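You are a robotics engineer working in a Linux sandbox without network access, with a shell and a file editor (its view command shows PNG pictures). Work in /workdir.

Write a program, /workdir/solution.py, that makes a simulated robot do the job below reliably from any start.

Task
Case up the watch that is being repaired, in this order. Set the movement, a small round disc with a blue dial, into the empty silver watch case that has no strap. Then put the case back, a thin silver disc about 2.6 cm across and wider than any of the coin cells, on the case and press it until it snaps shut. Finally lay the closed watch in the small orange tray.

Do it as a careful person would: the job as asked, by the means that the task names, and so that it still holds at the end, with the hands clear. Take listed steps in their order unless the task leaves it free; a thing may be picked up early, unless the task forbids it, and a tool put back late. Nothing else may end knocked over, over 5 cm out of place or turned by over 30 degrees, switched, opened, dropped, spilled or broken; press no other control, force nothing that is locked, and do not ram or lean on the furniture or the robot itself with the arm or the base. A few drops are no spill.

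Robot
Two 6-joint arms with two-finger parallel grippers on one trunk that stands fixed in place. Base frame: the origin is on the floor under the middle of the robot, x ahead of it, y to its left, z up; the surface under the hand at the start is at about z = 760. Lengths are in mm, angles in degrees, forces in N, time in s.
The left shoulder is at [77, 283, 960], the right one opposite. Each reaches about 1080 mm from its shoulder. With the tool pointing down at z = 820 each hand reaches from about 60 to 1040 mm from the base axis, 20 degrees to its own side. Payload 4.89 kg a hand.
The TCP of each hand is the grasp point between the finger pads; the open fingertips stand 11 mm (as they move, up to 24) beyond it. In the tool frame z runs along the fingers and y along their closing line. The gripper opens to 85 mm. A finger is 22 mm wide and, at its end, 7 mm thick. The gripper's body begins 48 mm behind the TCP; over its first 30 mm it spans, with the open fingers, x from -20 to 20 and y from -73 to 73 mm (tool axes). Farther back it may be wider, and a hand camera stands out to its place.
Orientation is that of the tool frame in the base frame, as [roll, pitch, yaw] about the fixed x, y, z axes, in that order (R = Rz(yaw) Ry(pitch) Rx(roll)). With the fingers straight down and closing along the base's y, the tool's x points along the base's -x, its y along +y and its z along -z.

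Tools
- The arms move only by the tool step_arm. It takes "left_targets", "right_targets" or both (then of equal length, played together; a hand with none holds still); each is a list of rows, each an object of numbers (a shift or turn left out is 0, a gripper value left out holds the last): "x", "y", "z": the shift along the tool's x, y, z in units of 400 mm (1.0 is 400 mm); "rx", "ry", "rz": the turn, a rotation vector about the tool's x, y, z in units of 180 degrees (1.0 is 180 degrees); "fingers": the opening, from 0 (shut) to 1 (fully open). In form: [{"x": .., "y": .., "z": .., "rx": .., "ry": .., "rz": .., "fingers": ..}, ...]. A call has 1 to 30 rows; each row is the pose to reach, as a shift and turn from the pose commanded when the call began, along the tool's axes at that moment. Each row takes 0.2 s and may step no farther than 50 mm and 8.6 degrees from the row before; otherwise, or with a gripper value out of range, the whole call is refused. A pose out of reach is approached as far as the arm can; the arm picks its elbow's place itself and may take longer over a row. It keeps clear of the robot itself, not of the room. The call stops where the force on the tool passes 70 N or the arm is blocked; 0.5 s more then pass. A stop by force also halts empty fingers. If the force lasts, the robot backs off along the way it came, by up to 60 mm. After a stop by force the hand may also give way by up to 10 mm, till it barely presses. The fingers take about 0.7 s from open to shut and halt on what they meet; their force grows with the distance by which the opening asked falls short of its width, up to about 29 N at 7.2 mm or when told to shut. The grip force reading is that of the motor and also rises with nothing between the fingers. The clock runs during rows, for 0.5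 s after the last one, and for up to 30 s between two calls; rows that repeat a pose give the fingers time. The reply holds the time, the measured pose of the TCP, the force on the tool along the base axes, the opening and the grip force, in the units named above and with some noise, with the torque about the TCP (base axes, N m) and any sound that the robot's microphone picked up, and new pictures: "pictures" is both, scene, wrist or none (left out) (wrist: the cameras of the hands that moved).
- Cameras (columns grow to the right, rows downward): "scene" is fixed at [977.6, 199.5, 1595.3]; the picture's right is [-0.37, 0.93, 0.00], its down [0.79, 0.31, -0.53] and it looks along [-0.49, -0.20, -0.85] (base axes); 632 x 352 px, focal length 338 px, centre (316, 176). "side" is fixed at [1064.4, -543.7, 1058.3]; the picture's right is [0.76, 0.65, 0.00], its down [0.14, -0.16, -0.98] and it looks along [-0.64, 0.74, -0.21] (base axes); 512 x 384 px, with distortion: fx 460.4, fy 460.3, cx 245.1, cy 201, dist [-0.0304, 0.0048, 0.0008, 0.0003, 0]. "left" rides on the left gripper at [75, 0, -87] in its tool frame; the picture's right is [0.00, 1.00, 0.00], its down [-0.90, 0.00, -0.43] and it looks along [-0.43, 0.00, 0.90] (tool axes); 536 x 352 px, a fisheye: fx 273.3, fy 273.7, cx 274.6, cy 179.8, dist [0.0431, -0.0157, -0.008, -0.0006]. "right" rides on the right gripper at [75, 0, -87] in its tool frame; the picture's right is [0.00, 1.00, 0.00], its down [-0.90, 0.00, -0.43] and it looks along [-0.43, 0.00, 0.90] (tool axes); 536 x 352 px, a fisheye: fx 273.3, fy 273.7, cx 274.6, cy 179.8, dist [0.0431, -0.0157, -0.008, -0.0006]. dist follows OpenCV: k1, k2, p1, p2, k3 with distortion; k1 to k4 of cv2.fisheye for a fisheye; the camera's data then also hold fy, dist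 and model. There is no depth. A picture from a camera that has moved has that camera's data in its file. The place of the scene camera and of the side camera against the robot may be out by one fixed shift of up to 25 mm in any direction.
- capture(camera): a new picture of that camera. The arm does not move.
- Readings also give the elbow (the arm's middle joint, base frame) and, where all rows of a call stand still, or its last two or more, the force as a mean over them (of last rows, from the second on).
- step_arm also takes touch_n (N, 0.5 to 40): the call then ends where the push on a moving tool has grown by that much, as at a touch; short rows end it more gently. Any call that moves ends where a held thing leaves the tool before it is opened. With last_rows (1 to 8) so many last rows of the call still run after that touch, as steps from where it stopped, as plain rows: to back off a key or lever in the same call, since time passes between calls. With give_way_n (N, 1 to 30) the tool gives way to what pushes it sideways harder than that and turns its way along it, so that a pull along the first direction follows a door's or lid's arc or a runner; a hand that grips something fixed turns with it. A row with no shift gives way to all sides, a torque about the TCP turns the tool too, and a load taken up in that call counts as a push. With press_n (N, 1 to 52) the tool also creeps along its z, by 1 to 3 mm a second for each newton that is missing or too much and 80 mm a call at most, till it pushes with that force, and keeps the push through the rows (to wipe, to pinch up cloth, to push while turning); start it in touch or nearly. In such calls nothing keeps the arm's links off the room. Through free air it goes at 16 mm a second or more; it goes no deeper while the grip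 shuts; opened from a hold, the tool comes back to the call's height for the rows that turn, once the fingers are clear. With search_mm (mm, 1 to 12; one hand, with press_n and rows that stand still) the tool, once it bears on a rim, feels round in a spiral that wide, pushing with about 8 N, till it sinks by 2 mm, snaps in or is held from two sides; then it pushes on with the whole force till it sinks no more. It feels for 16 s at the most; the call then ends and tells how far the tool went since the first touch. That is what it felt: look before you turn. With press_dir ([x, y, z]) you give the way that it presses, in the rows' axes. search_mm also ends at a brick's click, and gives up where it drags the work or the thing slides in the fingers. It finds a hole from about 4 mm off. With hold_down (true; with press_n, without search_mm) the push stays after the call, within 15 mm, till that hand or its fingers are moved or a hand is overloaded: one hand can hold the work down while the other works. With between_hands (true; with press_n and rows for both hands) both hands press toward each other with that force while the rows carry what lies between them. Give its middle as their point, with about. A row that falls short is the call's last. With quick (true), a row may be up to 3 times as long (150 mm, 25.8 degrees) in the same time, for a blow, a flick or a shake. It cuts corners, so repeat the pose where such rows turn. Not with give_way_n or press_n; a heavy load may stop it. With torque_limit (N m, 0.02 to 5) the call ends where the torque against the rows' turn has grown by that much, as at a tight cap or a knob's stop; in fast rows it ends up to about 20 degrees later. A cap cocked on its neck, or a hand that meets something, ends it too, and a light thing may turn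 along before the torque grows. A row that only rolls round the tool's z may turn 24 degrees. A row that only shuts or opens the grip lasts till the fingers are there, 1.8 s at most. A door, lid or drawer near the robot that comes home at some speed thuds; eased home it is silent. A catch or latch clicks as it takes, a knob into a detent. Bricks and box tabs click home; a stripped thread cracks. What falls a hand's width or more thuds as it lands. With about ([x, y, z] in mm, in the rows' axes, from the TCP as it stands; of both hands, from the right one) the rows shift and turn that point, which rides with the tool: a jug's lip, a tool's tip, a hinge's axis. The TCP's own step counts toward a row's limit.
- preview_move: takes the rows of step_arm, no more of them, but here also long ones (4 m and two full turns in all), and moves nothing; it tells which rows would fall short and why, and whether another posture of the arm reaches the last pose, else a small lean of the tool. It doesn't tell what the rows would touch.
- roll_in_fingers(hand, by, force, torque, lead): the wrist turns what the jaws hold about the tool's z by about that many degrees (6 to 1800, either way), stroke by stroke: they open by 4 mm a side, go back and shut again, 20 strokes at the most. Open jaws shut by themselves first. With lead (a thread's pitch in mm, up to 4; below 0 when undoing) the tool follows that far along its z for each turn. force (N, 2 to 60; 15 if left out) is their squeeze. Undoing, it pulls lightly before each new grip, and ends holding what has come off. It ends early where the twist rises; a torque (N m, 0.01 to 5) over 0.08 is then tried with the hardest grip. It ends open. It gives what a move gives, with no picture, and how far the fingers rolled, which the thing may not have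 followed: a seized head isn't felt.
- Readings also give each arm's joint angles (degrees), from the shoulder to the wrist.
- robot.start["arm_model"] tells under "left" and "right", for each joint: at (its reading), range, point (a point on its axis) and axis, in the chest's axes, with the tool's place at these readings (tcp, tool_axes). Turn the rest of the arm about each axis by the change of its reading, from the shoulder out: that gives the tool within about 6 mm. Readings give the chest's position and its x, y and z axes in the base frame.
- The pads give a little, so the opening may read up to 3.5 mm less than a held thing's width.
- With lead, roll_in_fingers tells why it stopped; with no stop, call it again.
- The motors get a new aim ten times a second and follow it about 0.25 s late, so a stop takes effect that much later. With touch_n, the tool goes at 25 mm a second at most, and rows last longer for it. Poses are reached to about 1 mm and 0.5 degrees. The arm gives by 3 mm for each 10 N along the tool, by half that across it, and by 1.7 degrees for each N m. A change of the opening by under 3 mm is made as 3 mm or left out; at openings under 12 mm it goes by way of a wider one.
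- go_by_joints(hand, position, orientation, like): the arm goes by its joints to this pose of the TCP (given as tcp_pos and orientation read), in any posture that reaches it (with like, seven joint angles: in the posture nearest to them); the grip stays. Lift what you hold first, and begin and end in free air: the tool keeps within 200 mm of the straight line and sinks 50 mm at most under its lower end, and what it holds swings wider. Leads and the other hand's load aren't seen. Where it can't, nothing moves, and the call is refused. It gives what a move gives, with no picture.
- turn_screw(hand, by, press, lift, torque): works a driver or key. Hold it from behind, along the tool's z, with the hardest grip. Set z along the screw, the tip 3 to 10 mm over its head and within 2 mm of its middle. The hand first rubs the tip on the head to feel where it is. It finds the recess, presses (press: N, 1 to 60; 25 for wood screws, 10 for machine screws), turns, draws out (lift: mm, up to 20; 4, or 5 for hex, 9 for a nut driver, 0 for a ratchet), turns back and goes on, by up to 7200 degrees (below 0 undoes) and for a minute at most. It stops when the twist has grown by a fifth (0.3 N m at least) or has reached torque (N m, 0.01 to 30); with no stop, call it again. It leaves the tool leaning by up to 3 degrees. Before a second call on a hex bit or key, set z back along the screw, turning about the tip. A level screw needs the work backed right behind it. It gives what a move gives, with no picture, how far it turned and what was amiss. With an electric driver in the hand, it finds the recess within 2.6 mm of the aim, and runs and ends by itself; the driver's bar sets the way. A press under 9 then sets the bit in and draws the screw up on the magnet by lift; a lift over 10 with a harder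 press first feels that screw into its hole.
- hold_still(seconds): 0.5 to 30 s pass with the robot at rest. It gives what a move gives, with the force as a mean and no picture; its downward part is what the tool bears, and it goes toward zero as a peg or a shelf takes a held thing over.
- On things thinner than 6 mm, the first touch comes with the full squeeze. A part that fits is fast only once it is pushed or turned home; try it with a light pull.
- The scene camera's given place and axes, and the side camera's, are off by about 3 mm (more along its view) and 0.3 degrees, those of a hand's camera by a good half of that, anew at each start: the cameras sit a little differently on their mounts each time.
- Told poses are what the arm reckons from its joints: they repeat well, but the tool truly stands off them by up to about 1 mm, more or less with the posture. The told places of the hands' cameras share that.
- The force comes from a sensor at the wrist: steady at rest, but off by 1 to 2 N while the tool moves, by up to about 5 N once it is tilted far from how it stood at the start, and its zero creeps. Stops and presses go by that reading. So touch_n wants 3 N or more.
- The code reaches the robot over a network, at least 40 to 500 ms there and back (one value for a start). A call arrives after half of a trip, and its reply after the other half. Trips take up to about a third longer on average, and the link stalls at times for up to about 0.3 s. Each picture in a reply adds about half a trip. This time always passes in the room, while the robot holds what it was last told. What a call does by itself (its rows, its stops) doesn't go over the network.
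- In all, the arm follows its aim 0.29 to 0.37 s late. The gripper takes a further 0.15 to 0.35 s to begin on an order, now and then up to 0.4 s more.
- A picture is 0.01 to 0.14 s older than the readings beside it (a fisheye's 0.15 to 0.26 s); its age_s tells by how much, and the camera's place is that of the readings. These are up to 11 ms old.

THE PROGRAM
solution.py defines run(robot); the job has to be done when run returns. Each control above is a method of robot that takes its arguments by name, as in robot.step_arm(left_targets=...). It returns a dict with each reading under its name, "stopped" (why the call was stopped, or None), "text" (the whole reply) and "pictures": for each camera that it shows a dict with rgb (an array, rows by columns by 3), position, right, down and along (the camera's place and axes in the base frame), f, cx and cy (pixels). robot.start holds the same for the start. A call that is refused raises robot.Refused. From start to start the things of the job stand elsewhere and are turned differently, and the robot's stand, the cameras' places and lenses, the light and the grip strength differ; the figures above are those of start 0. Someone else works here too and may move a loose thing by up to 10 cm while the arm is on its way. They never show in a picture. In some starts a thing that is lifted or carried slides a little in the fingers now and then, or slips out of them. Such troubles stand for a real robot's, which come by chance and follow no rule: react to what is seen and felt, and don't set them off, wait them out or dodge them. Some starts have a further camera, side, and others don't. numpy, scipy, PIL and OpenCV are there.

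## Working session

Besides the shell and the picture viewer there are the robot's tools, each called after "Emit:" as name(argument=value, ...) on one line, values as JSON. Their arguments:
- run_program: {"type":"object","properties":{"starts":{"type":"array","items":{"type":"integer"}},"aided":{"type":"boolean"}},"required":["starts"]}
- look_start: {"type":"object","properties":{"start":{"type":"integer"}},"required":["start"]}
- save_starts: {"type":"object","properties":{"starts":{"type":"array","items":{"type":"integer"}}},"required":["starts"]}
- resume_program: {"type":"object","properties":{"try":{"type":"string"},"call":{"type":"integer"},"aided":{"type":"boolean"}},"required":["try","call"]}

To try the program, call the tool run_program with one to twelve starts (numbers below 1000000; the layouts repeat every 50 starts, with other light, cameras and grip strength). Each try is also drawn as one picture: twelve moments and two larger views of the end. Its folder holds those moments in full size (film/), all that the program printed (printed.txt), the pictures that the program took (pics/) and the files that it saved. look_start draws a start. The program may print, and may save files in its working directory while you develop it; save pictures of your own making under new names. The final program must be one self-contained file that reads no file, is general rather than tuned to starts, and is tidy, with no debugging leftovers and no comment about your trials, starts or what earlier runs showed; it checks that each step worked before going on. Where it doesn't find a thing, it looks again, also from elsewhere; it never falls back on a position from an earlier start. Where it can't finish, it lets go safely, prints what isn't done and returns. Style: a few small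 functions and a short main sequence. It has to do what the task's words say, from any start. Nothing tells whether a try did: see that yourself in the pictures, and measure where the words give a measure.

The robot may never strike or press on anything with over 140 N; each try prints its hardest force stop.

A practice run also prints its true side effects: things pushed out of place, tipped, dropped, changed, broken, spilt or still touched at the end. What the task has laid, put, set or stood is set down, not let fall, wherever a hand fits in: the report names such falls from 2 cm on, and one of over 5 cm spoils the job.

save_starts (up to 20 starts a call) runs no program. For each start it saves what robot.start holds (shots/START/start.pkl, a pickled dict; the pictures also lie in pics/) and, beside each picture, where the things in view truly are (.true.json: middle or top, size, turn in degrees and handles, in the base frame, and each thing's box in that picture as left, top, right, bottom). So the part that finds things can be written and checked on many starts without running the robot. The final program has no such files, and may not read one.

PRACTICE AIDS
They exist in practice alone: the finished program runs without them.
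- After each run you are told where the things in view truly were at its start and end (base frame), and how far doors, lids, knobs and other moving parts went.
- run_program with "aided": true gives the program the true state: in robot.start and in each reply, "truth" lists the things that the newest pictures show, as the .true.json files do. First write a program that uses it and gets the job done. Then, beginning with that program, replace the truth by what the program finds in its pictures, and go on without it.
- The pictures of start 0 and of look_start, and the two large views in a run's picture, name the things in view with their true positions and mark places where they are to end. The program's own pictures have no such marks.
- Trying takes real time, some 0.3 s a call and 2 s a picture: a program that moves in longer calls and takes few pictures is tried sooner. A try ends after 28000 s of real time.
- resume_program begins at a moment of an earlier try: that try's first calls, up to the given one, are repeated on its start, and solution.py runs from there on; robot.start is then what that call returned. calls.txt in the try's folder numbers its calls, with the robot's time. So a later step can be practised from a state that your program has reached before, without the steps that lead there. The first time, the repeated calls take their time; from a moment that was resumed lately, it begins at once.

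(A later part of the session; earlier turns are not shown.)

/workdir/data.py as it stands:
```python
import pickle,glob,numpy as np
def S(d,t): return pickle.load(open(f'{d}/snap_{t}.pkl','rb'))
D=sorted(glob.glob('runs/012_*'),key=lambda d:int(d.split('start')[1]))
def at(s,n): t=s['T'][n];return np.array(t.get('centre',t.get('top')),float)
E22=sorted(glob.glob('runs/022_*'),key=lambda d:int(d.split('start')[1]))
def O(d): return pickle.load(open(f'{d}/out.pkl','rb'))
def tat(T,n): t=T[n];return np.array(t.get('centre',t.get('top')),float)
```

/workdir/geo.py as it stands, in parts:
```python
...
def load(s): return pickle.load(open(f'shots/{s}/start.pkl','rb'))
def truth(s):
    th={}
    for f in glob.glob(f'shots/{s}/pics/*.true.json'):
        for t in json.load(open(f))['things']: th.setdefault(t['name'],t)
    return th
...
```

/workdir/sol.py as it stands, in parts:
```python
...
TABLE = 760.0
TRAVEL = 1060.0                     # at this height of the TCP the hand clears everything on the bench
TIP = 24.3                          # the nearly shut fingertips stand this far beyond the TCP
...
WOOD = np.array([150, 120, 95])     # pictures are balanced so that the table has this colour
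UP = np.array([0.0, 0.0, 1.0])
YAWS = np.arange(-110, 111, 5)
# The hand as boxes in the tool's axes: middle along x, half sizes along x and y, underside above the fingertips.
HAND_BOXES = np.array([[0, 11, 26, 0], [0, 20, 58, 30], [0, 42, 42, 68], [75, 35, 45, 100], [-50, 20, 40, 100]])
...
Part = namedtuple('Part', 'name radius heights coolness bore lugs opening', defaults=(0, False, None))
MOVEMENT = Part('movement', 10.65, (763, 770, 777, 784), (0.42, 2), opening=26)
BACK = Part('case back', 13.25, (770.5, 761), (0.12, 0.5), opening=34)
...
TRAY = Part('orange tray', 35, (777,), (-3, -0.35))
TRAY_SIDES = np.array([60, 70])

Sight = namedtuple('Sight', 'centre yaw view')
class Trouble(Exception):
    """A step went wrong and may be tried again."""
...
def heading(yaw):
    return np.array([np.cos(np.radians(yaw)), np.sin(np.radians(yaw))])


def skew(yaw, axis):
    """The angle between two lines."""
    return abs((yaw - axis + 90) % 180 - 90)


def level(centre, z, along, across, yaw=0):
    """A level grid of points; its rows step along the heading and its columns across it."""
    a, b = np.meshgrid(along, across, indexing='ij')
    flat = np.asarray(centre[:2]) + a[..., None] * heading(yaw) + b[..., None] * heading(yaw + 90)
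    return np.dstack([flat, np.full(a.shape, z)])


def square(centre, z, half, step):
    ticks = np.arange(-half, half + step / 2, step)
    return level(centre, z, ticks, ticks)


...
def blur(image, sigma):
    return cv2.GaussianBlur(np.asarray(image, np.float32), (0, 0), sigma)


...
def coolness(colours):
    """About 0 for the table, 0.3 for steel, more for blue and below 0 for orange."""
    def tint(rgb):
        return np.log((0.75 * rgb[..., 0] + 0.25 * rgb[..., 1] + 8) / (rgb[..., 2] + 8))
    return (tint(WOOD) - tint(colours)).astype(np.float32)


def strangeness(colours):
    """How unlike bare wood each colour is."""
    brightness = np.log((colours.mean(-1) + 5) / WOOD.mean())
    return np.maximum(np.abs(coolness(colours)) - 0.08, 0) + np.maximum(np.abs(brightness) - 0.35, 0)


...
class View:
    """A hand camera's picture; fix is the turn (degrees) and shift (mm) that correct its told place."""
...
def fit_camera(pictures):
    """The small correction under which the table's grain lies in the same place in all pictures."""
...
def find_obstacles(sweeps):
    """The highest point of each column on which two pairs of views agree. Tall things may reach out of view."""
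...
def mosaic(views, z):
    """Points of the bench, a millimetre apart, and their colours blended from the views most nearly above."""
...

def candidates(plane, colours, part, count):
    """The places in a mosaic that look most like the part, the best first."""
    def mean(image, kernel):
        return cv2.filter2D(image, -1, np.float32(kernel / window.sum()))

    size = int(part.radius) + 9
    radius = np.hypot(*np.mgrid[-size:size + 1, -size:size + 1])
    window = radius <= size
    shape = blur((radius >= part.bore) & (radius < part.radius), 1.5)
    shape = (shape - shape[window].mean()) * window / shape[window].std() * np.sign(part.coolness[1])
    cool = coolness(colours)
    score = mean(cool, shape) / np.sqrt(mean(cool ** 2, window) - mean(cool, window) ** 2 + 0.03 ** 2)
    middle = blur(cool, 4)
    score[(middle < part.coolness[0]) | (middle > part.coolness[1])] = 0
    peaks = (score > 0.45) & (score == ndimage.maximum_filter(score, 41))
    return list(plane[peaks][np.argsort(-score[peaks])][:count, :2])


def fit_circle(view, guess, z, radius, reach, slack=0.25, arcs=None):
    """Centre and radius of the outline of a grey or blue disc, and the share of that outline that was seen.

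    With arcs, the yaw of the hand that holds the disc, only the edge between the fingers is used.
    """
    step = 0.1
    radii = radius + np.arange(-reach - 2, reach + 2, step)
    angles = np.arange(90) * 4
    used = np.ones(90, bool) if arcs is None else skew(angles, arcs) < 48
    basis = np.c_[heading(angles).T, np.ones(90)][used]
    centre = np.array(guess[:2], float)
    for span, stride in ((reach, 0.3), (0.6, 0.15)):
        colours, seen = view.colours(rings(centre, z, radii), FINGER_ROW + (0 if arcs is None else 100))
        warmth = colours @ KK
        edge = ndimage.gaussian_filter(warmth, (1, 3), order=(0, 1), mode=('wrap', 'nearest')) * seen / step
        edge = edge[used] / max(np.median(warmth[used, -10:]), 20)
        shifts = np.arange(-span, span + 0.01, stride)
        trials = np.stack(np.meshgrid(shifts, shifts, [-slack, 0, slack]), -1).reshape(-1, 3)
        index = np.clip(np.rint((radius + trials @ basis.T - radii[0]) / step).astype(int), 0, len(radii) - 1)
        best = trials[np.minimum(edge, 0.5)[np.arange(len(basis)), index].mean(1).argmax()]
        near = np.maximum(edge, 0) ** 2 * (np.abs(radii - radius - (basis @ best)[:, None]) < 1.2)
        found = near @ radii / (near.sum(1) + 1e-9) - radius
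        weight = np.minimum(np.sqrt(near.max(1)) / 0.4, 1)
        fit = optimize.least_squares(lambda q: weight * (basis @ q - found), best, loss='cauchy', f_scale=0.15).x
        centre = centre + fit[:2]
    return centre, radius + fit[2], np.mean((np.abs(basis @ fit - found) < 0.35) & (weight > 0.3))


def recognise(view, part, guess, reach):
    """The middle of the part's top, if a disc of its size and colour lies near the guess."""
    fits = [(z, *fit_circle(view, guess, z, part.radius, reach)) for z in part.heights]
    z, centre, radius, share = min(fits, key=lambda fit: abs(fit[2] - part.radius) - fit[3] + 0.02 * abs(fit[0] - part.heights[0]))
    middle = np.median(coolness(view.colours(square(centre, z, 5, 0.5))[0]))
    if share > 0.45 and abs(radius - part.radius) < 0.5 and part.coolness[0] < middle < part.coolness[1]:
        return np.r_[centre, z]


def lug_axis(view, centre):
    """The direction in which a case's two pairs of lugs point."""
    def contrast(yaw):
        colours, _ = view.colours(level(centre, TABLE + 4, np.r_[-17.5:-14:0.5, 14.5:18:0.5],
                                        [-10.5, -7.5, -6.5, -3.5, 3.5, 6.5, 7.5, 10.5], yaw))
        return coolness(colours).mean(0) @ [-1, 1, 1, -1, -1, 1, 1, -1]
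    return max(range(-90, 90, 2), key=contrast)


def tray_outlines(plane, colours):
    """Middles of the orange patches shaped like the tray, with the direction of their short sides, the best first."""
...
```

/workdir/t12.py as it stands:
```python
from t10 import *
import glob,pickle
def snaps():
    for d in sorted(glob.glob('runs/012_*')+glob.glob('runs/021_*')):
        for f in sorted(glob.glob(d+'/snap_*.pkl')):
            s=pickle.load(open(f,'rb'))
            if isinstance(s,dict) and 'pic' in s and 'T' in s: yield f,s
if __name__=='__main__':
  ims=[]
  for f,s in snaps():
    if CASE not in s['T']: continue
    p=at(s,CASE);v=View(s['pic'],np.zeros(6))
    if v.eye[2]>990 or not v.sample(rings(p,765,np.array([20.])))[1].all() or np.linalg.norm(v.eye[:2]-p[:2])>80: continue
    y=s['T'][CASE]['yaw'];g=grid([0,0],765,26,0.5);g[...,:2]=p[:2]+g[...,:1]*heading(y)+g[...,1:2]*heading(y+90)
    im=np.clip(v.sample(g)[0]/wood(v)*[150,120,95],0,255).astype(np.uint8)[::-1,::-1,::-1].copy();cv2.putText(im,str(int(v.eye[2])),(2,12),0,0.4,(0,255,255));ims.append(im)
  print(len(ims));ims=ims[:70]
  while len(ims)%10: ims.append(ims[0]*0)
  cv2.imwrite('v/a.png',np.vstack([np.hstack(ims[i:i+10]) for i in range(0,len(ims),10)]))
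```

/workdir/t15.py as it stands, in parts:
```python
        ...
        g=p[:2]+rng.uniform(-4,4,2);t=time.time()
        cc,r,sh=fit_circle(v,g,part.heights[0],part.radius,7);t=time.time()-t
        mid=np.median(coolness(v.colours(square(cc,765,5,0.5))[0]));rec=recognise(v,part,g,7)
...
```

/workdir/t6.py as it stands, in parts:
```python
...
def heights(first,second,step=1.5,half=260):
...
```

```bash
cd /workdir; python - <<'E'
s=open('sol.py').read()
s=s.replace("warmth = colours @ KK","warmth = colours @ [0.75, 0.25, -0.95]")
s=s.replace("YAWS = np.arange(-110, 111, 5)","YAWS = np.arange(-95, 96, 5)")
a=s.index("MOVEMENT = Part(");b=s.index("TRAY_SIDES")
s=s[:a]+'''MOVEMENT = Part('movement', 10.6, (763, 776), (0.48, 2), opening=26)
BACK = Part('case back', 13.15, (770.5, 761), (0.2, 0.6), opening=34)
EMPTY_CASE = Part('empty case', 13.5, (765.5,), (-0.2, 0.3), bore=10, lugs=True)
FILLED_CASE = Part('case with the movement', 13.5, (765.5,), (0.48, 2), lugs=True)
WATCH = Part('closed watch', 13.6, (765.5,), (0.2, 0.65), lugs=True, opening=38)
TRAY = Part('orange tray', None, (777,), None)
'''+s[b:]
a=s.index("def candidates");b=s.index("def fit_circle")
s=s[:a]+'''def discs(plane, colours, part):
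    """The places in a mosaic that look like the part, the best first."""
    def mean(image, kernel):
        return cv2.filter2D(image, -1, np.float32(kernel / window.sum()))

    size = int(part.radius) + 12
    radius = np.hypot(*np.mgrid[-size:size + 1, -size:size + 1])
    window = radius <= size
    shape = blur((radius >= part.bore) & (radius < part.radius), 1.5)
    shape = (shape - shape[window].mean()) * window / shape[window].std()
    cool = coolness(colours)
    score = mean(cool, shape) / np.sqrt(mean(cool ** 2, window) - mean(cool, window) ** 2 + 0.03 ** 2)
    middle = blur(cool, 4)
    score[(middle < part.coolness[0]) | (middle > part.coolness[1])] = 0
    peaks = (score > 0.4) & (score == ndimage.maximum_filter(score, 41))
    return list(plane[peaks][np.argsort(-score[peaks]), :2])


def candidates(views, part):
    plane, colours = mosaic(views, part.heights[0])
    if part is TRAY:
        return [centre for centre, _ in tray_outlines(plane, colours)][:1]
    return discs(plane, colours, part)


'''+s[b:]
a=s.index("def recognise");b=s.index("def lug_axis")
s=s[:a]+'''def recognise(view, part, guess, reach):
    """The middle of the part's top, if a disc of its size and colour lies near the guess."""
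    for z in part.heights:
        centre, radius, share = fit_circle(view, guess, z, part.radius, reach)
        middle = np.median(coolness(view.colours(square(centre, z, 5, 0.5))[0]))
        if share > 0.45 and abs(radius - part.radius) < 0.6 and part.coolness[0] < middle < part.coolness[1]:
            return np.r_[centre, z]


'''+s[b:]
s=s.replace("reach, slack=0.25, arcs=None","reach, arcs=None").replace("[-slack, 0, slack]","[-0.15, 0, 0.15]")
s+='''

def finger_clutter(view, centre, part, yaw):
    """How much lies where the open fingers would come down beside the part."""
    beside = np.arange(part.radius + 2.5, part.opening / 2 + 10, 0.5)
    colours, seen = view.colours(level(centre, TABLE, np.arange(-13, 13.1, 0.5), np.r_[-beside, beside], yaw))
    return np.where(seen, strangeness(colours), 0.02).mean()


# The robot

class Hand:
    """One arm with its camera. The tool always points straight down; at yaw 0 it closes along y."""

    def __init__(self, robot, side, bench):
        self.robot, self.side, self.bench, self.reply = robot, side, bench, robot.start
        self.sign = 1 if side == 'left' else -1
        self.base = np.array([60.0, 420.0 * self.sign])
        self.fix = np.zeros(6)
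        self.load = None
        self.hang = 0

    def read(self, name):
        return self.reply[f'{self.side}_{name}']

    @property
    def place(self):
        return np.array(self.read('tcp_pos'), float)

    @property
    def yaw(self):
        return self.read('orientation')[2] % 360 - 180

    def within_reach(self, place):
        """The nearest point at that height that the arm can get to."""
        way = np.asarray(place[:2]) - self.base
        limit = np.sqrt(808 ** 2 - (place[2] - 718) ** 2) + 100
        return np.r_[self.base + way * min(1, limit / np.linalg.norm(way)), place[2]]

    def step(self, path, fingers=None, **options):
        """One call; each row of the path is a shift in the base frame and a turn, from where the hand is."""
        ahead, aside = heading(self.yaw), heading(self.yaw + 90)
        rows = [dict(x=-(p[:2] @ ahead) / 400, y=p[:2] @ aside / 400, z=-p[2] / 400, rz=-p[3] / 180)
                for p in np.array(path, float)]
        if fingers is not None:
            rows = [dict(row, fingers=fingers / 85) for row in rows]
        self.reply = self.robot.step_arm(**{f'{self.side}_targets': rows}, **options)
        stopped = self.reply['stopped']
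        if self.load and ('left the tool' in str(stopped) or self.read('width') < self.load.radius):
            lost, self.load = self.load, None
            self.bench.places[lost] = self.place[:2]
            raise Trouble(f'the {lost.name} slipped out of the fingers')
        if stopped and not options:
            raise Trouble(f'the {self.side} hand was stopped: {stopped}')
        return stopped

    def go(self, place, yaw=None, pace=45.0, rest=0, **options):
        """A straight move; returns why it was stopped, if it was."""
        goal = np.r_[self.within_reach(place), self.yaw if yaw is None else yaw]
        while True:
            way = goal - np.r_[self.place, self.yaw]
            count = int(np.ceil(max(np.linalg.norm(way[:3]) / pace, abs(way[3]) / 8, 1)))
            path = [way * min(i / count, 1) for i in range(1, count + rest + 1)]
            stopped = self.step(path[:30], **options)
            if stopped or len(path) <= 30:
                return stopped

    def rise(self, z, pace=45.0):
        for _ in range(3):
            if self.place[2] < z - 2:
                self.go([*self.place[:2], z], pace=pace)

    def fly(self, place, yaw):
        """Goes over the things on the bench to the place, or to the lowest safe height above it."""
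        place = self.within_reach([*place[:2], max(place[2], self.bench.safe_height([*place[:2], yaw]))])
        corners, height = self.bench.route(self, np.r_[place[:2], yaw])
        height = max(height, place[2], self.place[2])
        self.rise(height)
        for *corner, turn in corners:
            self.go([*corner, height], turn)
        if height > place[2] + 2 and self.go(place, touch_n=6):
            raise Trouble(f'something is in the way of the {self.side} hand')

    def settle(self, place):
        """Comes down on the place again and again until the joints' stickiness leaves little error."""
        self.go(place + 3 * UP, pace=10)
        self.go(place, pace=1, rest=2)
        for attempt in range(15):
            error = place - self.place
            if np.linalg.norm(error * [1, 1, 0.6]) < 0.25 + 0.02 * attempt:
                break
            self.step([[*(0.6 * error + lift * UP), 0] for lift in (3, 3, 2, 1, 0, 0, 0)])

    def touch(self, spot, start, lowest):
        """Feels straight down between two heights of the fingertips; returns their height at the touch."""
        self.go([*spot[:2], max(self.place[2], start + TIP)], pace=10)
        if not self.go([*spot[:2], start + TIP], pace=5, touch_n=4):
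            self.go([*spot[:2], start + TIP], rest=1)
            if not self.go([*spot[:2], lowest + TIP], pace=0.5, touch_n=3):
                raise Trouble('the fingers found nothing under them')
        return self.place[2] + 0.3 * max(self.read('force')[2], 0) - TIP

    def grip(self, opening):
        self.step([np.zeros(4)], fingers=opening)
        return self.read('width')

    def release(self):
        self.load = None
        self.grip(self.read('width') + 4.5)
        self.go(self.place + 12 * UP, pace=3)

    def look(self, place, yaw, past=0):
        """A picture from the place, or from so far past it that the camera is more nearly above it."""
        place = np.r_[place[:2] + past * heading(yaw), place[2]]
        self.fly(place, yaw)
        self.step(np.zeros((3, 4)))
        return View(self.robot.capture(camera=self.side)['pictures'][self.side], self.fix)

    def sweep(self, xs, y, z):
        """Pictures along a zigzag."""
        return [self.look([x, y + 35 * self.sign * (i % 2), z], 0) for i, x in enumerate(xs)]

    def calibrate(self):
        """Corrects the camera's told place from pictures of bare table."""
        spot = np.r_[self.bench.clear_spot(self) + [45, 0], TABLE]
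        poses = (([0, 0, 70], 0), ([0, 0, 70], -60), ([0, 0, 70], 60), ([-50, 0, 70], 0), ([0, 50, 70], 0),
                 ([-30, 30, 45], 0), ([-20, 0, 140], 0))
        self.fix = fit_camera([self.look(spot + shift, yaw).picture for shift, yaw in poses])

    def park(self):
        self.rise(TRAVEL)
        self.go([330, 680 * self.sign, TRAVEL + 40], 0)


class Bench:
    """What is known of the table: where the parts were last seen, and what stands in the hands' way."""

    def __init__(self, robot):
        self.hands = [Hand(robot, side, self) for side in ('right', 'left')]
        self.hand = self.hands[1]
        self.obstacles = np.zeros((0, 3))
        self.places = {}
        self.views = []
        self.surveys = 0

    def switch_to(self, hand):
        if hand is not self.hand:
            self.hand.park()
            self.hand = hand

    def survey(self):
        """Both hands picture their halves of the bench, each time along other lines."""
        for hand in self.hands:
            hand.rise(TRAVEL)
        sweeps = []
        for hand in sorted(self.hands, key=lambda hand: hand is self.hand):
            self.switch_to(hand)
            line = hand.sign * (160, 90, 260)[self.surveys % 3]
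            sweeps.append(hand.sweep(range(860, 250, -50), line, TRAVEL))
        self.surveys += 1
        self.views = sum(sweeps, [])
        self.obstacles = np.vstack([self.obstacles, find_obstacles(sweeps)])

    def where(self, part):
        """Where the part was last seen, else where the survey shows it."""
        while part not in self.places:
            found = candidates(self.views, part)
            if found:
                self.places[part] = found[0]
            elif self.surveys < 3:
                self.survey()
            else:
                raise Trouble(f'the {part.name} is nowhere to be seen')
        return self.places[part][:2]

    def guesses(self, part):
        """Where the part should be, then what looks like it nearby, then anywhere on the bench."""
        last = self.where(part)
        yield last
        views = self.hand.sweep(last[0] + np.array([-90, -10, 70, 150]), last[1], TABLE + 150)
        yield from [place for place in candidates(views, part) if np.linalg.norm(place - last) < 200][:2]
        self.survey()
        yield from candidates(self.views, part)[:3]

    def hand_for(self, *parts):
        """The hand that can well reach these parts, calibrated and with the other one out of its way."""
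        places = np.array([self.where(part) for part in parts])
        stretch = {hand: np.linalg.norm(places - hand.base, axis=1).max() for hand in self.hands}
        if not self.hand.load and stretch[self.hand] > 800:
            self.switch_to(min(stretch, key=stretch.get))
        if not self.hand.fix.any():
            self.hand.calibrate()
        return self.hand

    def clear_spot(self, hand):
        """The middle of the barest stretch of table close to the hand's side of the robot."""
        plane, colours = mosaic(self.views, TABLE)
        handy = (np.abs(plane[..., :2] - [400, 100 * hand.sign]) < [80, 220]).all(-1)
        return plane[handy][blur(strangeness(colours), 50)[handy].argmin(), :2]

    def safe_heights(self, pose, margin):
        """For each box of a hand at x, y and yaw, the TCP's height at which it would meet something."""
        away = self.obstacles[:, :2] - pose[:2]
        x, y = -away @ heading(pose[2]), away @ heading(pose[2] + 90)
        middle, half_x, half_y, underside = HAND_BOXES.T[..., None]
        under = (np.abs(x - middle) < half_x + margin) & (np.abs(y) < half_y + margin)
        return np.max(under * (self.obstacles[:, 2] - underside), axis=1, initial=TABLE) + TIP

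    def safe_height(self, pose):
        return self.safe_heights(pose, 12).max() + 12

    def route(self, hand, goal):
        """Poses that lead to the goal, straight or round a corner, and the height at which they can be flown."""
        def height(poses):
            legs = [np.linspace(a, b, 16) for a, b in zip([start, *poses], poses)]
            return max(self.safe_height(pose) for pose in np.vstack(legs))

        start = np.r_[hand.place[:2], hand.yaw]
        way = goal - start
        if np.linalg.norm(way[:2]) < 150:
            return [goal], height([goal])
        if not hand.load:
            return [goal], max(height([goal]), TABLE + 190)
        routes = [([goal], height([goal]), 0)]
        for share in (0.3, 0.5, 0.7):
            for aside in (-0.45, -0.3, -0.15, 0.15, 0.3, 0.45):
                corner = start + share * way + aside * np.r_[-way[1], way[0], 0]
                if corner[0] > 260 and np.linalg.norm(corner[:2] - hand.base) < 860:
                    routes.append(([corner, goal], height([corner, goal]), 50 * abs(aside)))
        return min(routes, key=lambda route: max(route[1], TABLE + 70) + route[2])[:2]

    def best_yaw(self, place, drawback=lambda yaw: 0):
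        """The yaw that leaves the hand most room at the place and when looking at it."""
        def cost(yaw):
            working = [self.safe_heights([*place[:2], yaw], margin) - TABLE - TIP for margin in (5, 20)]
            looking = self.safe_height([*(place[:2] + 40 * heading(yaw)), yaw])
            crowding = working[0].sum() + 0.3 * working[1].sum() + 0.3 * max(looking - TABLE - 60, 0)
            return crowding + drawback(yaw) + 0.02 * abs(yaw - self.hand.yaw)
        return min(YAWS, key=cost)


# Finding and moving the parts

def inspect_disc(hand, part, guess):
    """Two close looks; the second one from the yaw at which the hand is to work there."""
    view = hand.look([*guess, TABLE + 70], hand.bench.best_yaw(guess), past=25)
    centre = recognise(view, part, guess, 8)
    if centre is None:
        return None
    if part.lugs:
        axis = lug_axis(view, centre)
        yaw = hand.bench.best_yaw(centre, lambda yaw: (skew(yaw, axis) / 4) ** 2)
    else:
        yaw = hand.bench.best_yaw(centre, lambda yaw: 400 * finger_clutter(view, centre, part, yaw))
    view = hand.look([*centre[:2], TABLE + 48], yaw, past=40)
    centre = recognise(view, part, centre, 4)
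    return None if centre is None else Sight(centre, yaw, view)


def inspect_tray(hand, part, guess):
    view = hand.look([*guess, TABLE + 85], hand.bench.best_yaw(guess), past=45)
    plane = square(guess, part.heights[0], 90, 1)
    colours, seen = view.colours(plane)
    for centre, axis in tray_outlines(plane, np.where(seen[..., None], colours, WOOD)):
        return Sight(centre, hand.bench.best_yaw(centre, lambda yaw: (skew(yaw, axis) / 4) ** 2), view)


def find(hand, part):
    for guess in hand.bench.guesses(part):
        if np.linalg.norm(guess - hand.base) < 960:
            sight = (inspect_tray if part is TRAY else inspect_disc)(hand, part, guess)
            if sight:
                hand.bench.places[part] = sight.centre
                return sight
    raise Trouble(f'the {part.name} was not found')


def pick(hand, part):
    """Takes a disc by its edge, with the fingertips just below it or on what it lies on."""
    if hand.load is part:
        return
    hand.grip(part.opening)
    centre = find(hand, part).centre
    if np.linalg.norm(hand.within_reach(centre + TIP * UP)[:2] - centre[:2]) > 1:
        raise Trouble(f'the {part.name} is out of the {hand.side} hand\\'s reach')
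    ground = hand.touch(centre, min(centre[2] + 2, TABLE + 6), TABLE - 5)
    lift = min(ground, TABLE) + centre[2] - TABLE - 3.5 - ground
    if lift > 1:
        hand.go([*centre[:2], ground + TIP + lift], pace=3, rest=2)
    if abs(hand.grip(0) - 2 * part.radius + 0.3) > 2:
        hand.grip(part.opening)
        raise Trouble(f'the fingers missed the {part.name}')
    hand.load, hand.hang = part, hand.place[2] - centre[2]
    hand.go(hand.place + 12 * UP, pace=3)


def put_on_case(hand, case):
    """Centres the held disc on the case, with the fingertips just over the rim, and lets go."""
    centre, yaw, view = find(hand, case)
    held, _, share = fit_circle(view, hand.place, hand.place[2] - hand.hang, hand.load.radius, 7, arcs=yaw)
    if share < 0.5:
        print(f'The {hand.load.name} is hard to make out between the fingers.')
    aim = centre[:2] - (held - hand.place[:2])
    rim = hand.touch(aim, TABLE + 12, TABLE + 3)
    hand.settle(np.r_[aim, rim + TIP + 0.7])
    hand.release()
    return centre, hand.look([*centre[:2], TABLE + 50], yaw, past=45)


# The job

def set_movement(bench):
    hand = bench.hand_for(MOVEMENT, EMPTY_CASE)
    pick(hand, MOVEMENT)
    case, view = put_on_case(hand, EMPTY_CASE)
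    bench.places[MOVEMENT] = bench.places[FILLED_CASE] = case
    dial, _, share = fit_circle(view, case, TABLE + 6, MOVEMENT.radius, 3)
    if recognise(view, FILLED_CASE, case, 3) is None or share < 0.4 or np.linalg.norm(dial - case[:2]) > 1.8:
        raise Trouble('the movement does not lie in the case')


def set_back(bench):
    hand = bench.hand_for(BACK, FILLED_CASE)
    pick(hand, BACK)
    case, view = put_on_case(hand, FILLED_CASE)
    bench.places[BACK] = bench.places[WATCH] = case
    outline = recognise(view, WATCH, case, 3)
    if outline is None or np.linalg.norm(outline - case) > 1.5:
        raise Trouble('the back does not lie on the case')


def press_shut(bench):
    hand = bench.hand_for(WATCH)
    hand.grip(0)
    centre = find(hand, WATCH).centre
    loose = hand.touch(centre, TABLE + 14, TABLE + 5)
    for force in (20, 30, 38, 45, 52):
        hand.step(np.zeros((6, 4)), press_n=force)
        snapped = 'snap' in hand.reply['text']
        if snapped:
            break
    hand.rise(TABLE + 50, pace=5)
    if not snapped and hand.touch(centre, TABLE + 14, TABLE + 5) > loose - 0.6:
        raise Trouble('the back did not snap shut')


def lay_in_tray(bench):
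    hand = bench.hand_for(WATCH, TRAY)
    pick(hand, WATCH)
    centre, yaw, _ = find(hand, TRAY)
    hand.fly([*centre, TABLE + 60], yaw)
    hand.touch(centre, TABLE + 10, TABLE - 3)
    hand.go(hand.place + 0.3 * UP)
    hand.release()
    bench.places[WATCH] = centre
    hand.rise(TABLE + 60, pace=10)
    centre, _, view = find(hand, TRAY)
    if coolness(view.colours(square(centre, TABLE + 9, 8, 1))[0]).mean() < 0:
        raise Trouble('the watch does not lie in the tray')


def persist(bench, step, attempts=6):
    """Tries a step until its own checks pass; tells whether they did."""
    for _ in range(attempts):
        try:
            step(bench)
            return True
        except Trouble as trouble:
            print(f'Trouble: {trouble}.')
            recover(bench.hand)
    return False


def recover(hand):
    try:
        hand.rise(TABLE + 70, pace=10)
    except Trouble as trouble:
        print(f'Trouble: {trouble}.')


def stand_clear(bench):
    """Sets down what is still held, on bare table, and lifts the hand away."""
    hand = bench.hand
    if hand.load:
        spot = bench.clear_spot(hand)
        hand.fly([*spot, TABLE + 60], hand.yaw)
        hand.touch(spot, TABLE + 10, TABLE - 5)
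        hand.release()
    hand.rise(TRAVEL)


def run(robot):
    bench = Bench(robot)
    steps = [(Bench.survey, 'surveying the bench'), (set_movement, 'setting the movement into the case'),
             (set_back, 'putting the back on'), (press_shut, 'pressing it shut'),
             (lay_in_tray, 'laying the watch in the tray')]
    while steps and persist(bench, steps[0][0]):
        steps.pop(0)
    persist(bench, stand_clear)
    print('Not done: ' + ', '.join(name for _, name in steps) + '.' if steps else 'The closed watch lies in the tray.')
'''
open('sol.py','w').write(s)
E
cat > spy.py <<'E'


# ---- development wrapper
import pickle, time
np.set_printoptions(precision=2, suppress=True, linewidth=200)
NAMES={'movement':'watch movement','case back':'case back','empty case':'watch case','case with the movement':'watch case','closed watch':'watch case','orange tray':'orange parts tray'}
class Spy:
    def __init__(s,robot): s.r=robot;s.start=robot.start;s.Refused=robot.Refused;s.T={t['name']:t for t in robot.start.get('truth',[])};s.n=0;s.keep=[]
    def __getattr__(s,k):
        def f(**kw):
            r=getattr(s.r,k)(**kw);s.n+=1
            for t in r.get('truth',[]): s.T[t['name']]=t
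            if k=='capture': s.keep.append((s.n,r['pictures'][kw['camera']],{n:s.T[n] for n in set(NAMES.values()) if n in s.T}))
            else:
                heard=[l for l in r['text'].split('\n') if l.startswith('heard')]
                if heard or (r['stopped'] and 'as was asked' not in r['stopped']): log('!!',str(r['stopped'])[:90],heard,r['left_tcp_pos'],r['right_tcp_pos'])
            return r
        return f
LOG=[]
def log(*a): LOG.append(' '.join(str(x) for x in (SPY.n,)+a))
def tr(n):
    t=SPY.T.get(n)
    return '' if not t else f"[{n[-6:]} {t.get('centre',t.get('top'))} y{t['yaw']} t{t.get('tilt')}]"
def wrap_fn(owner,name,fmt):
    old=owner[name] if isinstance(owner,dict) else getattr(owner,name)
    def new(*a,**k):
        r=old(*a,**k);m=fmt(r,*a,**k)
        if m: log(name,m)
        return r
    owner.__setitem__(name,new) if isinstance(owner,dict) else setattr(owner,name,new)
G=globals()
wrap_fn(G,'fit_circle',lambda r,v,g,z,rad,reach,arcs=None:f"  z{z:.1f} R{rad} -> {r[0]} r{r[1]:.2f} sh{r[2]:.2f}"+(f" in hand {r[0]-g[:2]}" if arcs is not None else ''))
wrap_fn(G,'recognise',lambda r,v,p,g,reach:f"{p.name} {r} {tr(NAMES[p.name])}")
wrap_fn(G,'inspect_tray',lambda r,h,p,g:f"{r and (r.centre,r.yaw)} {tr(NAMES[p.name])}")
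wrap_fn(G,'inspect_disc',lambda r,h,p,g:f"{h.side} {p.name} guess {g} yaw {r and r.yaw} hand {h.place}")
wrap_fn(G,'candidates',lambda r,v,p:f"{p.name} {len(v)} {np.array(r[:3]).tolist()}")
wrap_fn(G,'fit_camera',lambda r,p:f"{r}")
wrap_fn(G,'put_on_case',lambda r,h,c:' '.join(tr(n) for n in('watch case','watch movement','case back')))
wrap_fn(G,'pick',lambda r,h,p:f"{p.name} w{h.read('width')} hang {h.hang:.1f}")
wrap_fn(Hand,'touch',lambda r,h,s,a,b:f"{r:.2f} at {h.place}")
wrap_fn(Hand,'settle',lambda r,h,p:f"{h.place-p}")
wrap_fn(Bench,'route',lambda r,b,h,g:h.load and np.linalg.norm(g[:2]-h.place[:2])>150 and f"{np.array(r[0]).round().tolist()} z{r[1]:.0f}")
_step=Hand.step
def step(self,path,fingers=None,**o):
    r=_step(self,path,fingers,**o)
    if 'press_n' in o: log('press',o,self.read('force'),self.place)
    return r
Hand.step=step
_print=print
def print(*a): log('PRINT',*a);_print(SPY.n,*a)
_run=run
def run(robot):
    global SPY
    SPY=Spy(robot);t=time.process_time()
    try: _run(SPY)
    finally:
        log('cpu',round(time.process_time()-t),*[tr(n) for n in set(NAMES.values())])
        open('log.txt','w').write('\n'.join(LOG)+'\n');pickle.dump(SPY.keep,open('keep.pkl','wb'))
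E
cat sol.py spy.py > solution.py; python -c "import solution"; sed -i 's/part.radius,7)/part.radius,7)/' t15.py; python t15.py | tail -32
python - <<'E'
from geo import *
o=[]
for s in range(40):
    T=truth(s)
    if 'watch movement' in T:
        c=np.array(T['watch movement']['centre'][:2]);o.append((s,int(np.linalg.norm(c-[60,420])),int(np.linalg.norm(c-[60,-420]))))
print(o)
E
```

```text
runs/012_start20/snap_case4.pkl empty case 894 [ 4.07 13.37  0.88  0.19  0.    1.    0.01] [344.62  80.86 765.5 ]
runs/012_start26/snap_back1.pkl empty case 916 [ 4.01 13.31  0.77  0.11  1.    1.    0.01] [340.75 210.   765.5 ]
runs/012_start26/snap_back2.pkl empty case 916 [ 3.99 13.2   0.78  0.11  1.    1.    0.01] [340.5  210.04 765.5 ]
runs/012_start26/snap_back3.pkl empty case 894 [ 3.88 13.2   0.81  0.13  1.    1.    0.02] [340.22 210.2  765.5 ]
runs/012_start26/snap_back5.pkl case back 894 [ 3.76 12.88  0.89  0.38  0.    1.    0.01] [361.39 168.96 770.5 ]
runs/012_start26/snap_call1.pkl case back 916 [ 4.15 12.96  0.9   0.39  0.    1.    0.01] [361.98 167.16 770.5 ]
runs/012_start26/snap_case2.pkl empty case 916 [ 3.52 13.27  0.84  0.05  3.    1.    0.01] [339.68 210.73 765.5 ]
runs/012_start26/snap_case5.pkl empty case 894 [ 4.25 13.3   0.9   0.08  1.    1.    0.01] [336.88 212.96 765.5 ]
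runs/012_start26/snap_mov3.pkl movement 918 [ 3.84 10.46  1.    0.73  0.    1.    0.01] [802.88   0.76 763.  ]
runs/021_start5/snap_135.pkl closed watch 928 [ 4.2  14.04  0.87  0.43  1.    1.    0.02] [ 335.83 -156.28  765.5 ]
case back 63 
  min [ 0.2  12.76  0.61  0.36  0.    1.    0.01] 
  med [ 1.7  12.99  0.84  0.39  0.    1.    0.01] 
  max [ 4.15 13.42  1.    0.46  0.    1.    0.02]
empty case 64 
  min [ 0.14 12.98  0.5   0.05  0.    1.    0.01] 
  med [ 1.67 13.37  0.84  0.12  1.    1.    0.01] 
  max [ 4.25 13.79  0.96  0.19  5.    1.    0.02]
movement 24 
  min [ 0.18 10.4   1.    0.68  0.    1.    0.01] 
  med [ 2.1  10.5   1.    0.8   0.    1.    0.01] 
  max [ 3.84 10.76  1.    0.99  0.    1.    0.01]
closed watch 23 
  min [ 0.36 13.23  0.62  0.38  0.    1.    0.01] 
  med [ 1.24 13.76  0.8   0.42  1.    1.    0.01] 
  max [ 4.2  14.04  0.99  0.56  2.    1.    0.02]
case with the movement 10 
  min [ 0.14 13.03  0.48  1.09  0.    1.    0.01] 
  med [ 0.85 13.16  0.85  1.14  0.5   1.    0.01] 
  max [ 2.88 13.58  0.96  1.19  2.    1.    0.02]
[(0, 864, 964), (1, 818, 923), (2, 818, 923), (3, 838, 895), (4, 800, 953), (5, 838, 895), (6, 824, 904), (7, 818, 923), (8, 804, 941), (9, 818, 923), (10, 800, 953), (11, 864, 964), (12, 838, 895), (13, 877, 850), (14, 864, 964), (15, 884, 929), (16, 889, 922), (17, 897, 923), (18, 856, 861), (19, 838, 895), (20, 604, 903), (21, 843, 893), (22, 861, 870), (23, 805, 912), (24, 818, 923), (25, 837, 887), (26, 854, 857), (27, 817, 899), (28, 884, 938), (29, 838, 895), (30, 822, 898), (31, 864, 964), (32, 796, 921), (33, 800, 953), (34, 867, 948), (35, 848, 993), (36, 845, 876), (37, 818, 923), (38, 838, 895), (39, 838, 895)]
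```

Emit:
run_program(starts=[3], aided=true)

```text
start 3: the program ran to its end; ended at 461 s after 252 calls; force stops 0; side effects: none; picture: runs/023_start3/film.png
truly, at the start (base frame, mm): watch movement middle [817.0, 59.0, 762.0], turned 90.0 degrees; watch case well top [433.0, -77.0, 763.0], turned -32.0 degrees; watch case middle [433.0, -77.0, 763.0], turned 46.0 degrees; orange parts tray top [413.0, 24.0, 763.0], turned -56.0 degrees; lid middle [515.0, -425.0, 970.0], turned 90.0 degrees; stopped watch middle [520.0, 280.0, 765.0], turned 176.0 degrees; blue watch short strap middle [518.0, 227.0, 762.0], turned to -0.0 degrees (shut -100.0, open 35.0); eyeglass loupe middle [550.0, -250.0, 776.0], turned 90.0 degrees; blue watch long strap middle [526.0, 344.0, 762.0], turned to -0.1 degrees (shut -100.0, open 35.0); water bottle middle [515.0, -425.0, 866.0], turned 90.0 degrees; movement holder middle [525.0, -185.0, 765.0], turned 90.0 degrees; press lever middle [739.0, 216.0, 850.0], turned to 0.0 degrees (shut -59.0, open 7.0); case back middle [365.0, 170.0, 771.0], turned 90.0 degrees; tape roll middle [683.0, -148.0, 784.0], turned 90.0 degrees; cell box lid middle [656.0, 166.0, 781.0], turned to -0.0 degrees (shut 0.0, open 150.0); black cap middle [365.0, 170.0, 765.0], turned 90.0 degrees
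truly, at the end (base frame, mm): watch movement middle [413.0, 24.0, 769.0], turned 133.0 degrees; watch case well top [413.0, 24.0, 767.0], turned -48.0 degrees; watch case middle [413.0, 24.0, 767.0], turned 30.0 degrees; orange parts tray top [413.0, 24.0, 763.0], turned -56.0 degrees; case back middle [413.0, 24.0, 772.0], turned 39.0 degrees; bar box lid middle [529.0, 0.0, 777.0], turned to -0.0 degrees (shut 0.0, open 170.0); parts tray middle [413.0, 24.0, 769.0], turned -60.0 degrees; spring bar box middle [528.0, 0.0, 768.0], turned 90.0 degrees; medium spring bar middle [533.0, -1.0, 765.0], turned 102.0 degrees; medium spring bar middle [544.0, -1.0, 765.0], turned 88.0 degrees; short spring bar middle [533.0, -37.0, 765.0], turned 74.0 degrees; short spring bar middle [544.0, -37.0, 765.0], turned 60.0 degrees; black cap middle [365.0, 170.0, 765.0], turned 90.0 degrees; lid middle [515.0, -425.0, 970.0], turned 90.0 degrees; heart mirror middle [646.0, 101.0, 773.0], turned 90.0 degrees; black watch short strap middle [567.0, -92.0, 762.0], turned to 0.6 degrees (shut -100.0, open 35.0)
truly, parts that move: blue watch short strap turns from -100 (shut) to 35 (open) degrees: -0 at the start, -0 to -0 on the way, -0 at the end; blue watch long strap turns from -100 (shut) to 35 (open) degrees: -0.1 at the start, -0.1 to -0.1 on the way, -0.1 at the end; press lever turns from -59 (shut) to 7 (open) degrees: 0 at the start, 0 to 0 on the way, 0 at the end; cell box lid turns from 0 (shut) to 150 (open) degrees: -0 at the start, -0 to -0 on the way, -0 at the end; black watch short strap turns from -100 (shut) to 35 (open) degrees: 0.6 at the start, 0.6 to 0.6 on the way, 0.6 at the end; bar box lid turns from 0 (shut) to 170 (open) degrees: -0 at the start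, -0 to -0 on the way, -0 at the end; clove pack lid turns from 0 (shut) to 130 (open) degrees: 0 at the start, 0 to 0 on the way, 0 at the end; mint pack lid turns from 0 (shut) to 130 (open) degrees: -0 at the start, -0 to -0 on the way, -0 at the end
252 The closed watch lies in the tray.
```

```bash
cd /workdir; cat runs/023_start3/log.txt | cut -c1-200
```

```text
82 candidates movement 26 [[817.0, 60.0], [761.0, 256.0], [985.0, 335.0]]
82 candidates empty case 26 [[433.0, -77.0], [825.0, -419.0], [550.0, -258.0]]
106 fit_camera [ 0.02 -0.04  0.26 -2.2   0.8  -0.44]
112 fit_circle   z763.0 R10.6 -> [817.12  58.29] r10.63 sh1.00
112 recognise movement [817.12  58.29 763.  ] [vement [817.0, 59.0, 762.0] y90.0 t0]
116 fit_circle   z763.0 R10.6 -> [817.03  58.33] r10.65 sh1.00
116 recognise movement [817.03  58.33 763.  ] [vement [817.0, 59.0, 762.0] y90.0 t0]
116 inspect_disc left movement guess [817.  60.] yaw -15 hand [855.9  47.9 819.5]
120 touch 760.53 at [817.5  58.4 784.5]
122 pick movement w21.2 hang 21.9
122 route [[730.0, -38.0, -15.0], [457.0, -83.0, -15.0]] z864
128 fit_circle   z765.5 R13.5 -> [433.21 -77.5 ] r13.50 sh0.72
128 recognise empty case [433.21 -77.5  765.5 ] [h case [433.0, -77.0, 763.0] y46.0 t0]
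132 fit_circle   z765.5 R13.5 -> [432.82 -77.06] r13.50 sh0.99
132 recognise empty case [432.82 -77.06 765.5 ] [h case [433.0, -77.0, 763.0] y46.0 t0]
132 inspect_disc left empty case guess [433. -77.] yaw 45 hand [461.4 -49.5 810.8]
132 fit_circle   z788.9 R10.6 -> [461.11 -49.51] r10.75 sh1.00 in hand [-0.29 -0.01]
136 touch 767.20 at [432.9 -76.9 791.2]
141 settle [ 0.08 -0.05  0.  ]
147 put_on_case [h case [433.0, -77.0, 763.0] y46.0 t0] [vement [433.0, -77.0, 765.0] y150.0 t1] [e back [365.0, 170.0, 771.0] y90.0 t0]
147 fit_circle   z766.0 R10.6 -> [432.51 -76.96] r10.79 sh1.00
147 fit_circle   z765.5 R13.5 -> [433.14 -76.93] r13.47 sh0.97
147 recognise case with the movement [433.14 -76.93 765.5 ] [h case [433.0, -77.0, 763.0] y46.0 t0]
147 candidates case back 26 [[365.0, 171.0], [794.0, -306.0], [820.0, 62.0]]
153 fit_circle   z770.5 R13.15 -> [365.11 170.73] r12.97 sh0.69
153 recognise case back [365.11 170.73 770.5 ] [e back [365.0, 170.0, 771.0] y90.0 t0]
157 fit_circle   z770.5 R13.15 -> [364.83 169.73] r13.16 sh0.68
157 recognise case back [364.83 169.73 770.5 ] [e back [365.0, 170.0, 771.0] y90.0 t0]
157 inspect_disc left case back guess [365. 171.] yaw 80 hand [371.8 210.5 807.8]
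161 touch 759.52 at [364.4 170.1 783.4]
164 pick case back w25.2 hang 20.0
164 route [[437.0, -52.0, 80.0]] z822
168 fit_circle   z765.5 R13.5 -> [432.23 -78.48] r13.03 sh0.80
168 recognise case with the movement [432.23 -78.48 765.5 ] [h case [433.0, -77.0, 763.0] y46.0 t0]
172 fit_circle   z765.5 R13.5 -> [433.34 -76.92] r13.44 sh0.96
172 recognise case with the movement [433.34 -76.92 765.5 ] [h case [433.0, -77.0, 763.0] y46.0 t0]
172 inspect_disc left case with the movement guess [432.82 -77.06] yaw 45 hand [460.2 -50.4 810.8]
172 fit_circle   z790.8 R13.15 -> [459.71 -50.11] r13.16 sh1.00 in hand [-0.49  0.29]
176 touch 766.84 at [433.7 -77.5 790.9]
190 settle [-0.14  0.31  0.06]
196 put_on_case [h case [433.0, -77.0, 763.0] y46.0 t0] [vement [433.0, -77.0, 765.0] y151.0 t8] [e back [433.0, -77.0, 769.0] y54.0 t0]
196 fit_circle   z765.5 R13.6 -> [432.74 -77.28] r13.87 sh0.76
196 recognise closed watch [432.74 -77.28 765.5 ] [h case [433.0, -77.0, 763.0] y46.0 t0]
201 fit_circle   z765.5 R13.6 -> [433.16 -77.08] r13.77 sh0.80
201 recognise closed watch [433.16 -77.08 765.5 ] [h case [433.0, -77.0, 763.0] y46.0 t0]
205 fit_circle   z765.5 R13.6 -> [432.86 -76.71] r13.81 sh0.72
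205 recognise closed watch [432.86 -76.71 765.5 ] [h case [433.0, -77.0, 763.0] y46.0 t0]
205 inspect_disc left closed watch guess [433.34 -76.92] yaw 45 hand [461.  -49.  810.3]
209 touch 769.46 at [432.5 -76.8 793.4]
210 press {'press_n': 20} [-3.3, 4.0, 21.3] [433.4 -77.3 792.9]
211 press {'press_n': 30} [-2.1, 3.8, 29.7] [433.8 -78.2 792.8]
212 press {'press_n': 38} [-2.3, 4.2, 38.7] [434.3 -78.7 792.7]
213 press {'press_n': 45} [-1.8, 2.6, 44.1] [434.7 -79.2 792.3]
214 !! None ['heard: snap'] [435.0, -79.4, 791.5] [329.8, -679.6, 1099.9]
214 press {'press_n': 52} [-3.4, 3.9, 51.9] [435.  -79.4 791.5]
217 candidates orange tray 26 [[410.55389404296875, 24.530765533447266]]
222 fit_circle   z765.5 R13.6 -> [433.44 -78.36] r13.77 sh0.82
222 recognise closed watch [433.44 -78.36 765.5 ] [h case [433.0, -78.0, 763.0] y45.0 t0]
226 fit_circle   z765.5 R13.6 -> [433.18 -78.27] r13.84 sh0.74
226 recognise closed watch [433.18 -78.27 765.5 ] [h case [433.0, -78.0, 763.0] y45.0 t0]
226 inspect_disc left closed watch guess [432.86 -76.71] yaw 45 hand [461.6 -49.8 810.6]
230 touch 759.00 at [432.9 -77.7 783. ]
233 pick closed watch w26.8 hang 19.5
237 inspect_tray (array([412.69,  23.54]), np.int64(30)) [s tray [413.0, 24.0, 763.0] y-56.0 tNone]
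243 touch 765.07 at [413.   23.7 789.1]
251 inspect_tray (array([412.51,  23.56]), np.int64(30)) [s tray [413.0, 24.0, 763.0] y-56.0 tNone]
252 PRINT The closed watch lies in the tray.
252 cpu 12 [vement [413.0, 24.0, 769.0] y133.0 t6] [s tray [413.0, 24.0, 763.0] y-56.0 tNone] [e back [413.0, 24.0, 772.0] y39.0 t0] [h case [413.0, 24.0, 767.0] y30.0 t0]
```

View /workdir/runs/023_start3/film.png

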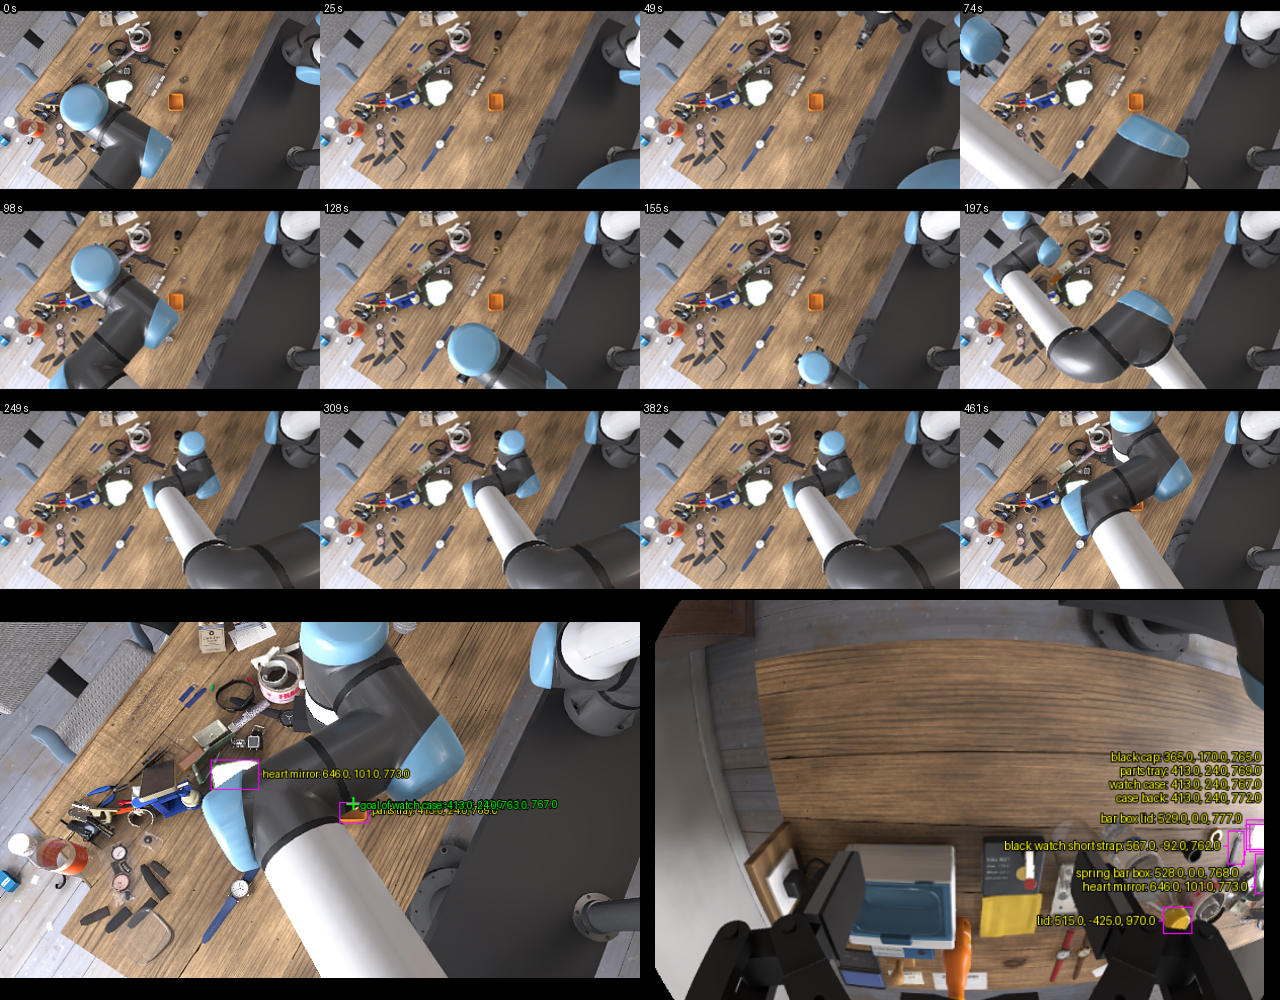

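```bash
cd /workdir; python - <<'E'
s=open('sol.py').read()
a=s.index("def press_shut");b=s.index("def lay_in_tray")
s=s[:a]+'''def press_until_snap(hand):
    """Raises the push in steps, to about 63 N at the most; tells whether the snap was heard."""
    for force in (20, 30, 38, 45, 52):
        hand.step(np.zeros((6, 4)), press_n=force)
        if 'snap' in hand.reply['text']:
            return True
    for _ in range(6):
        if hand.read('force')[2] < 60 and 'snap' not in hand.reply['text']:
            hand.step([[0, 0, -1, 0]] * 4, touch_n=20)
    return 'snap' in hand.reply['text']


def press_shut(bench):
    hand = bench.hand_for(WATCH)
    hand.grip(0)
    centre = find(hand, WATCH).centre
    loose = hand.touch(centre, TABLE + 14, TABLE + 5)
    snapped = press_until_snap(hand)
    hand.rise(TABLE + 50, pace=5)
    if not snapped and hand.touch(centre, TABLE + 14, TABLE + 5) > loose - 0.6:
        raise Trouble('the back did not snap shut')


'''+s[b:]
open('sol.py','w').write(s)
E
sed -i "s/if 'press_n' in o:/if 'press_n' in o or o.get('touch_n')==20:/" spy.py
cat sol.py spy.py > solution.py; python -c "import solution"
```

```text
(no output)
```

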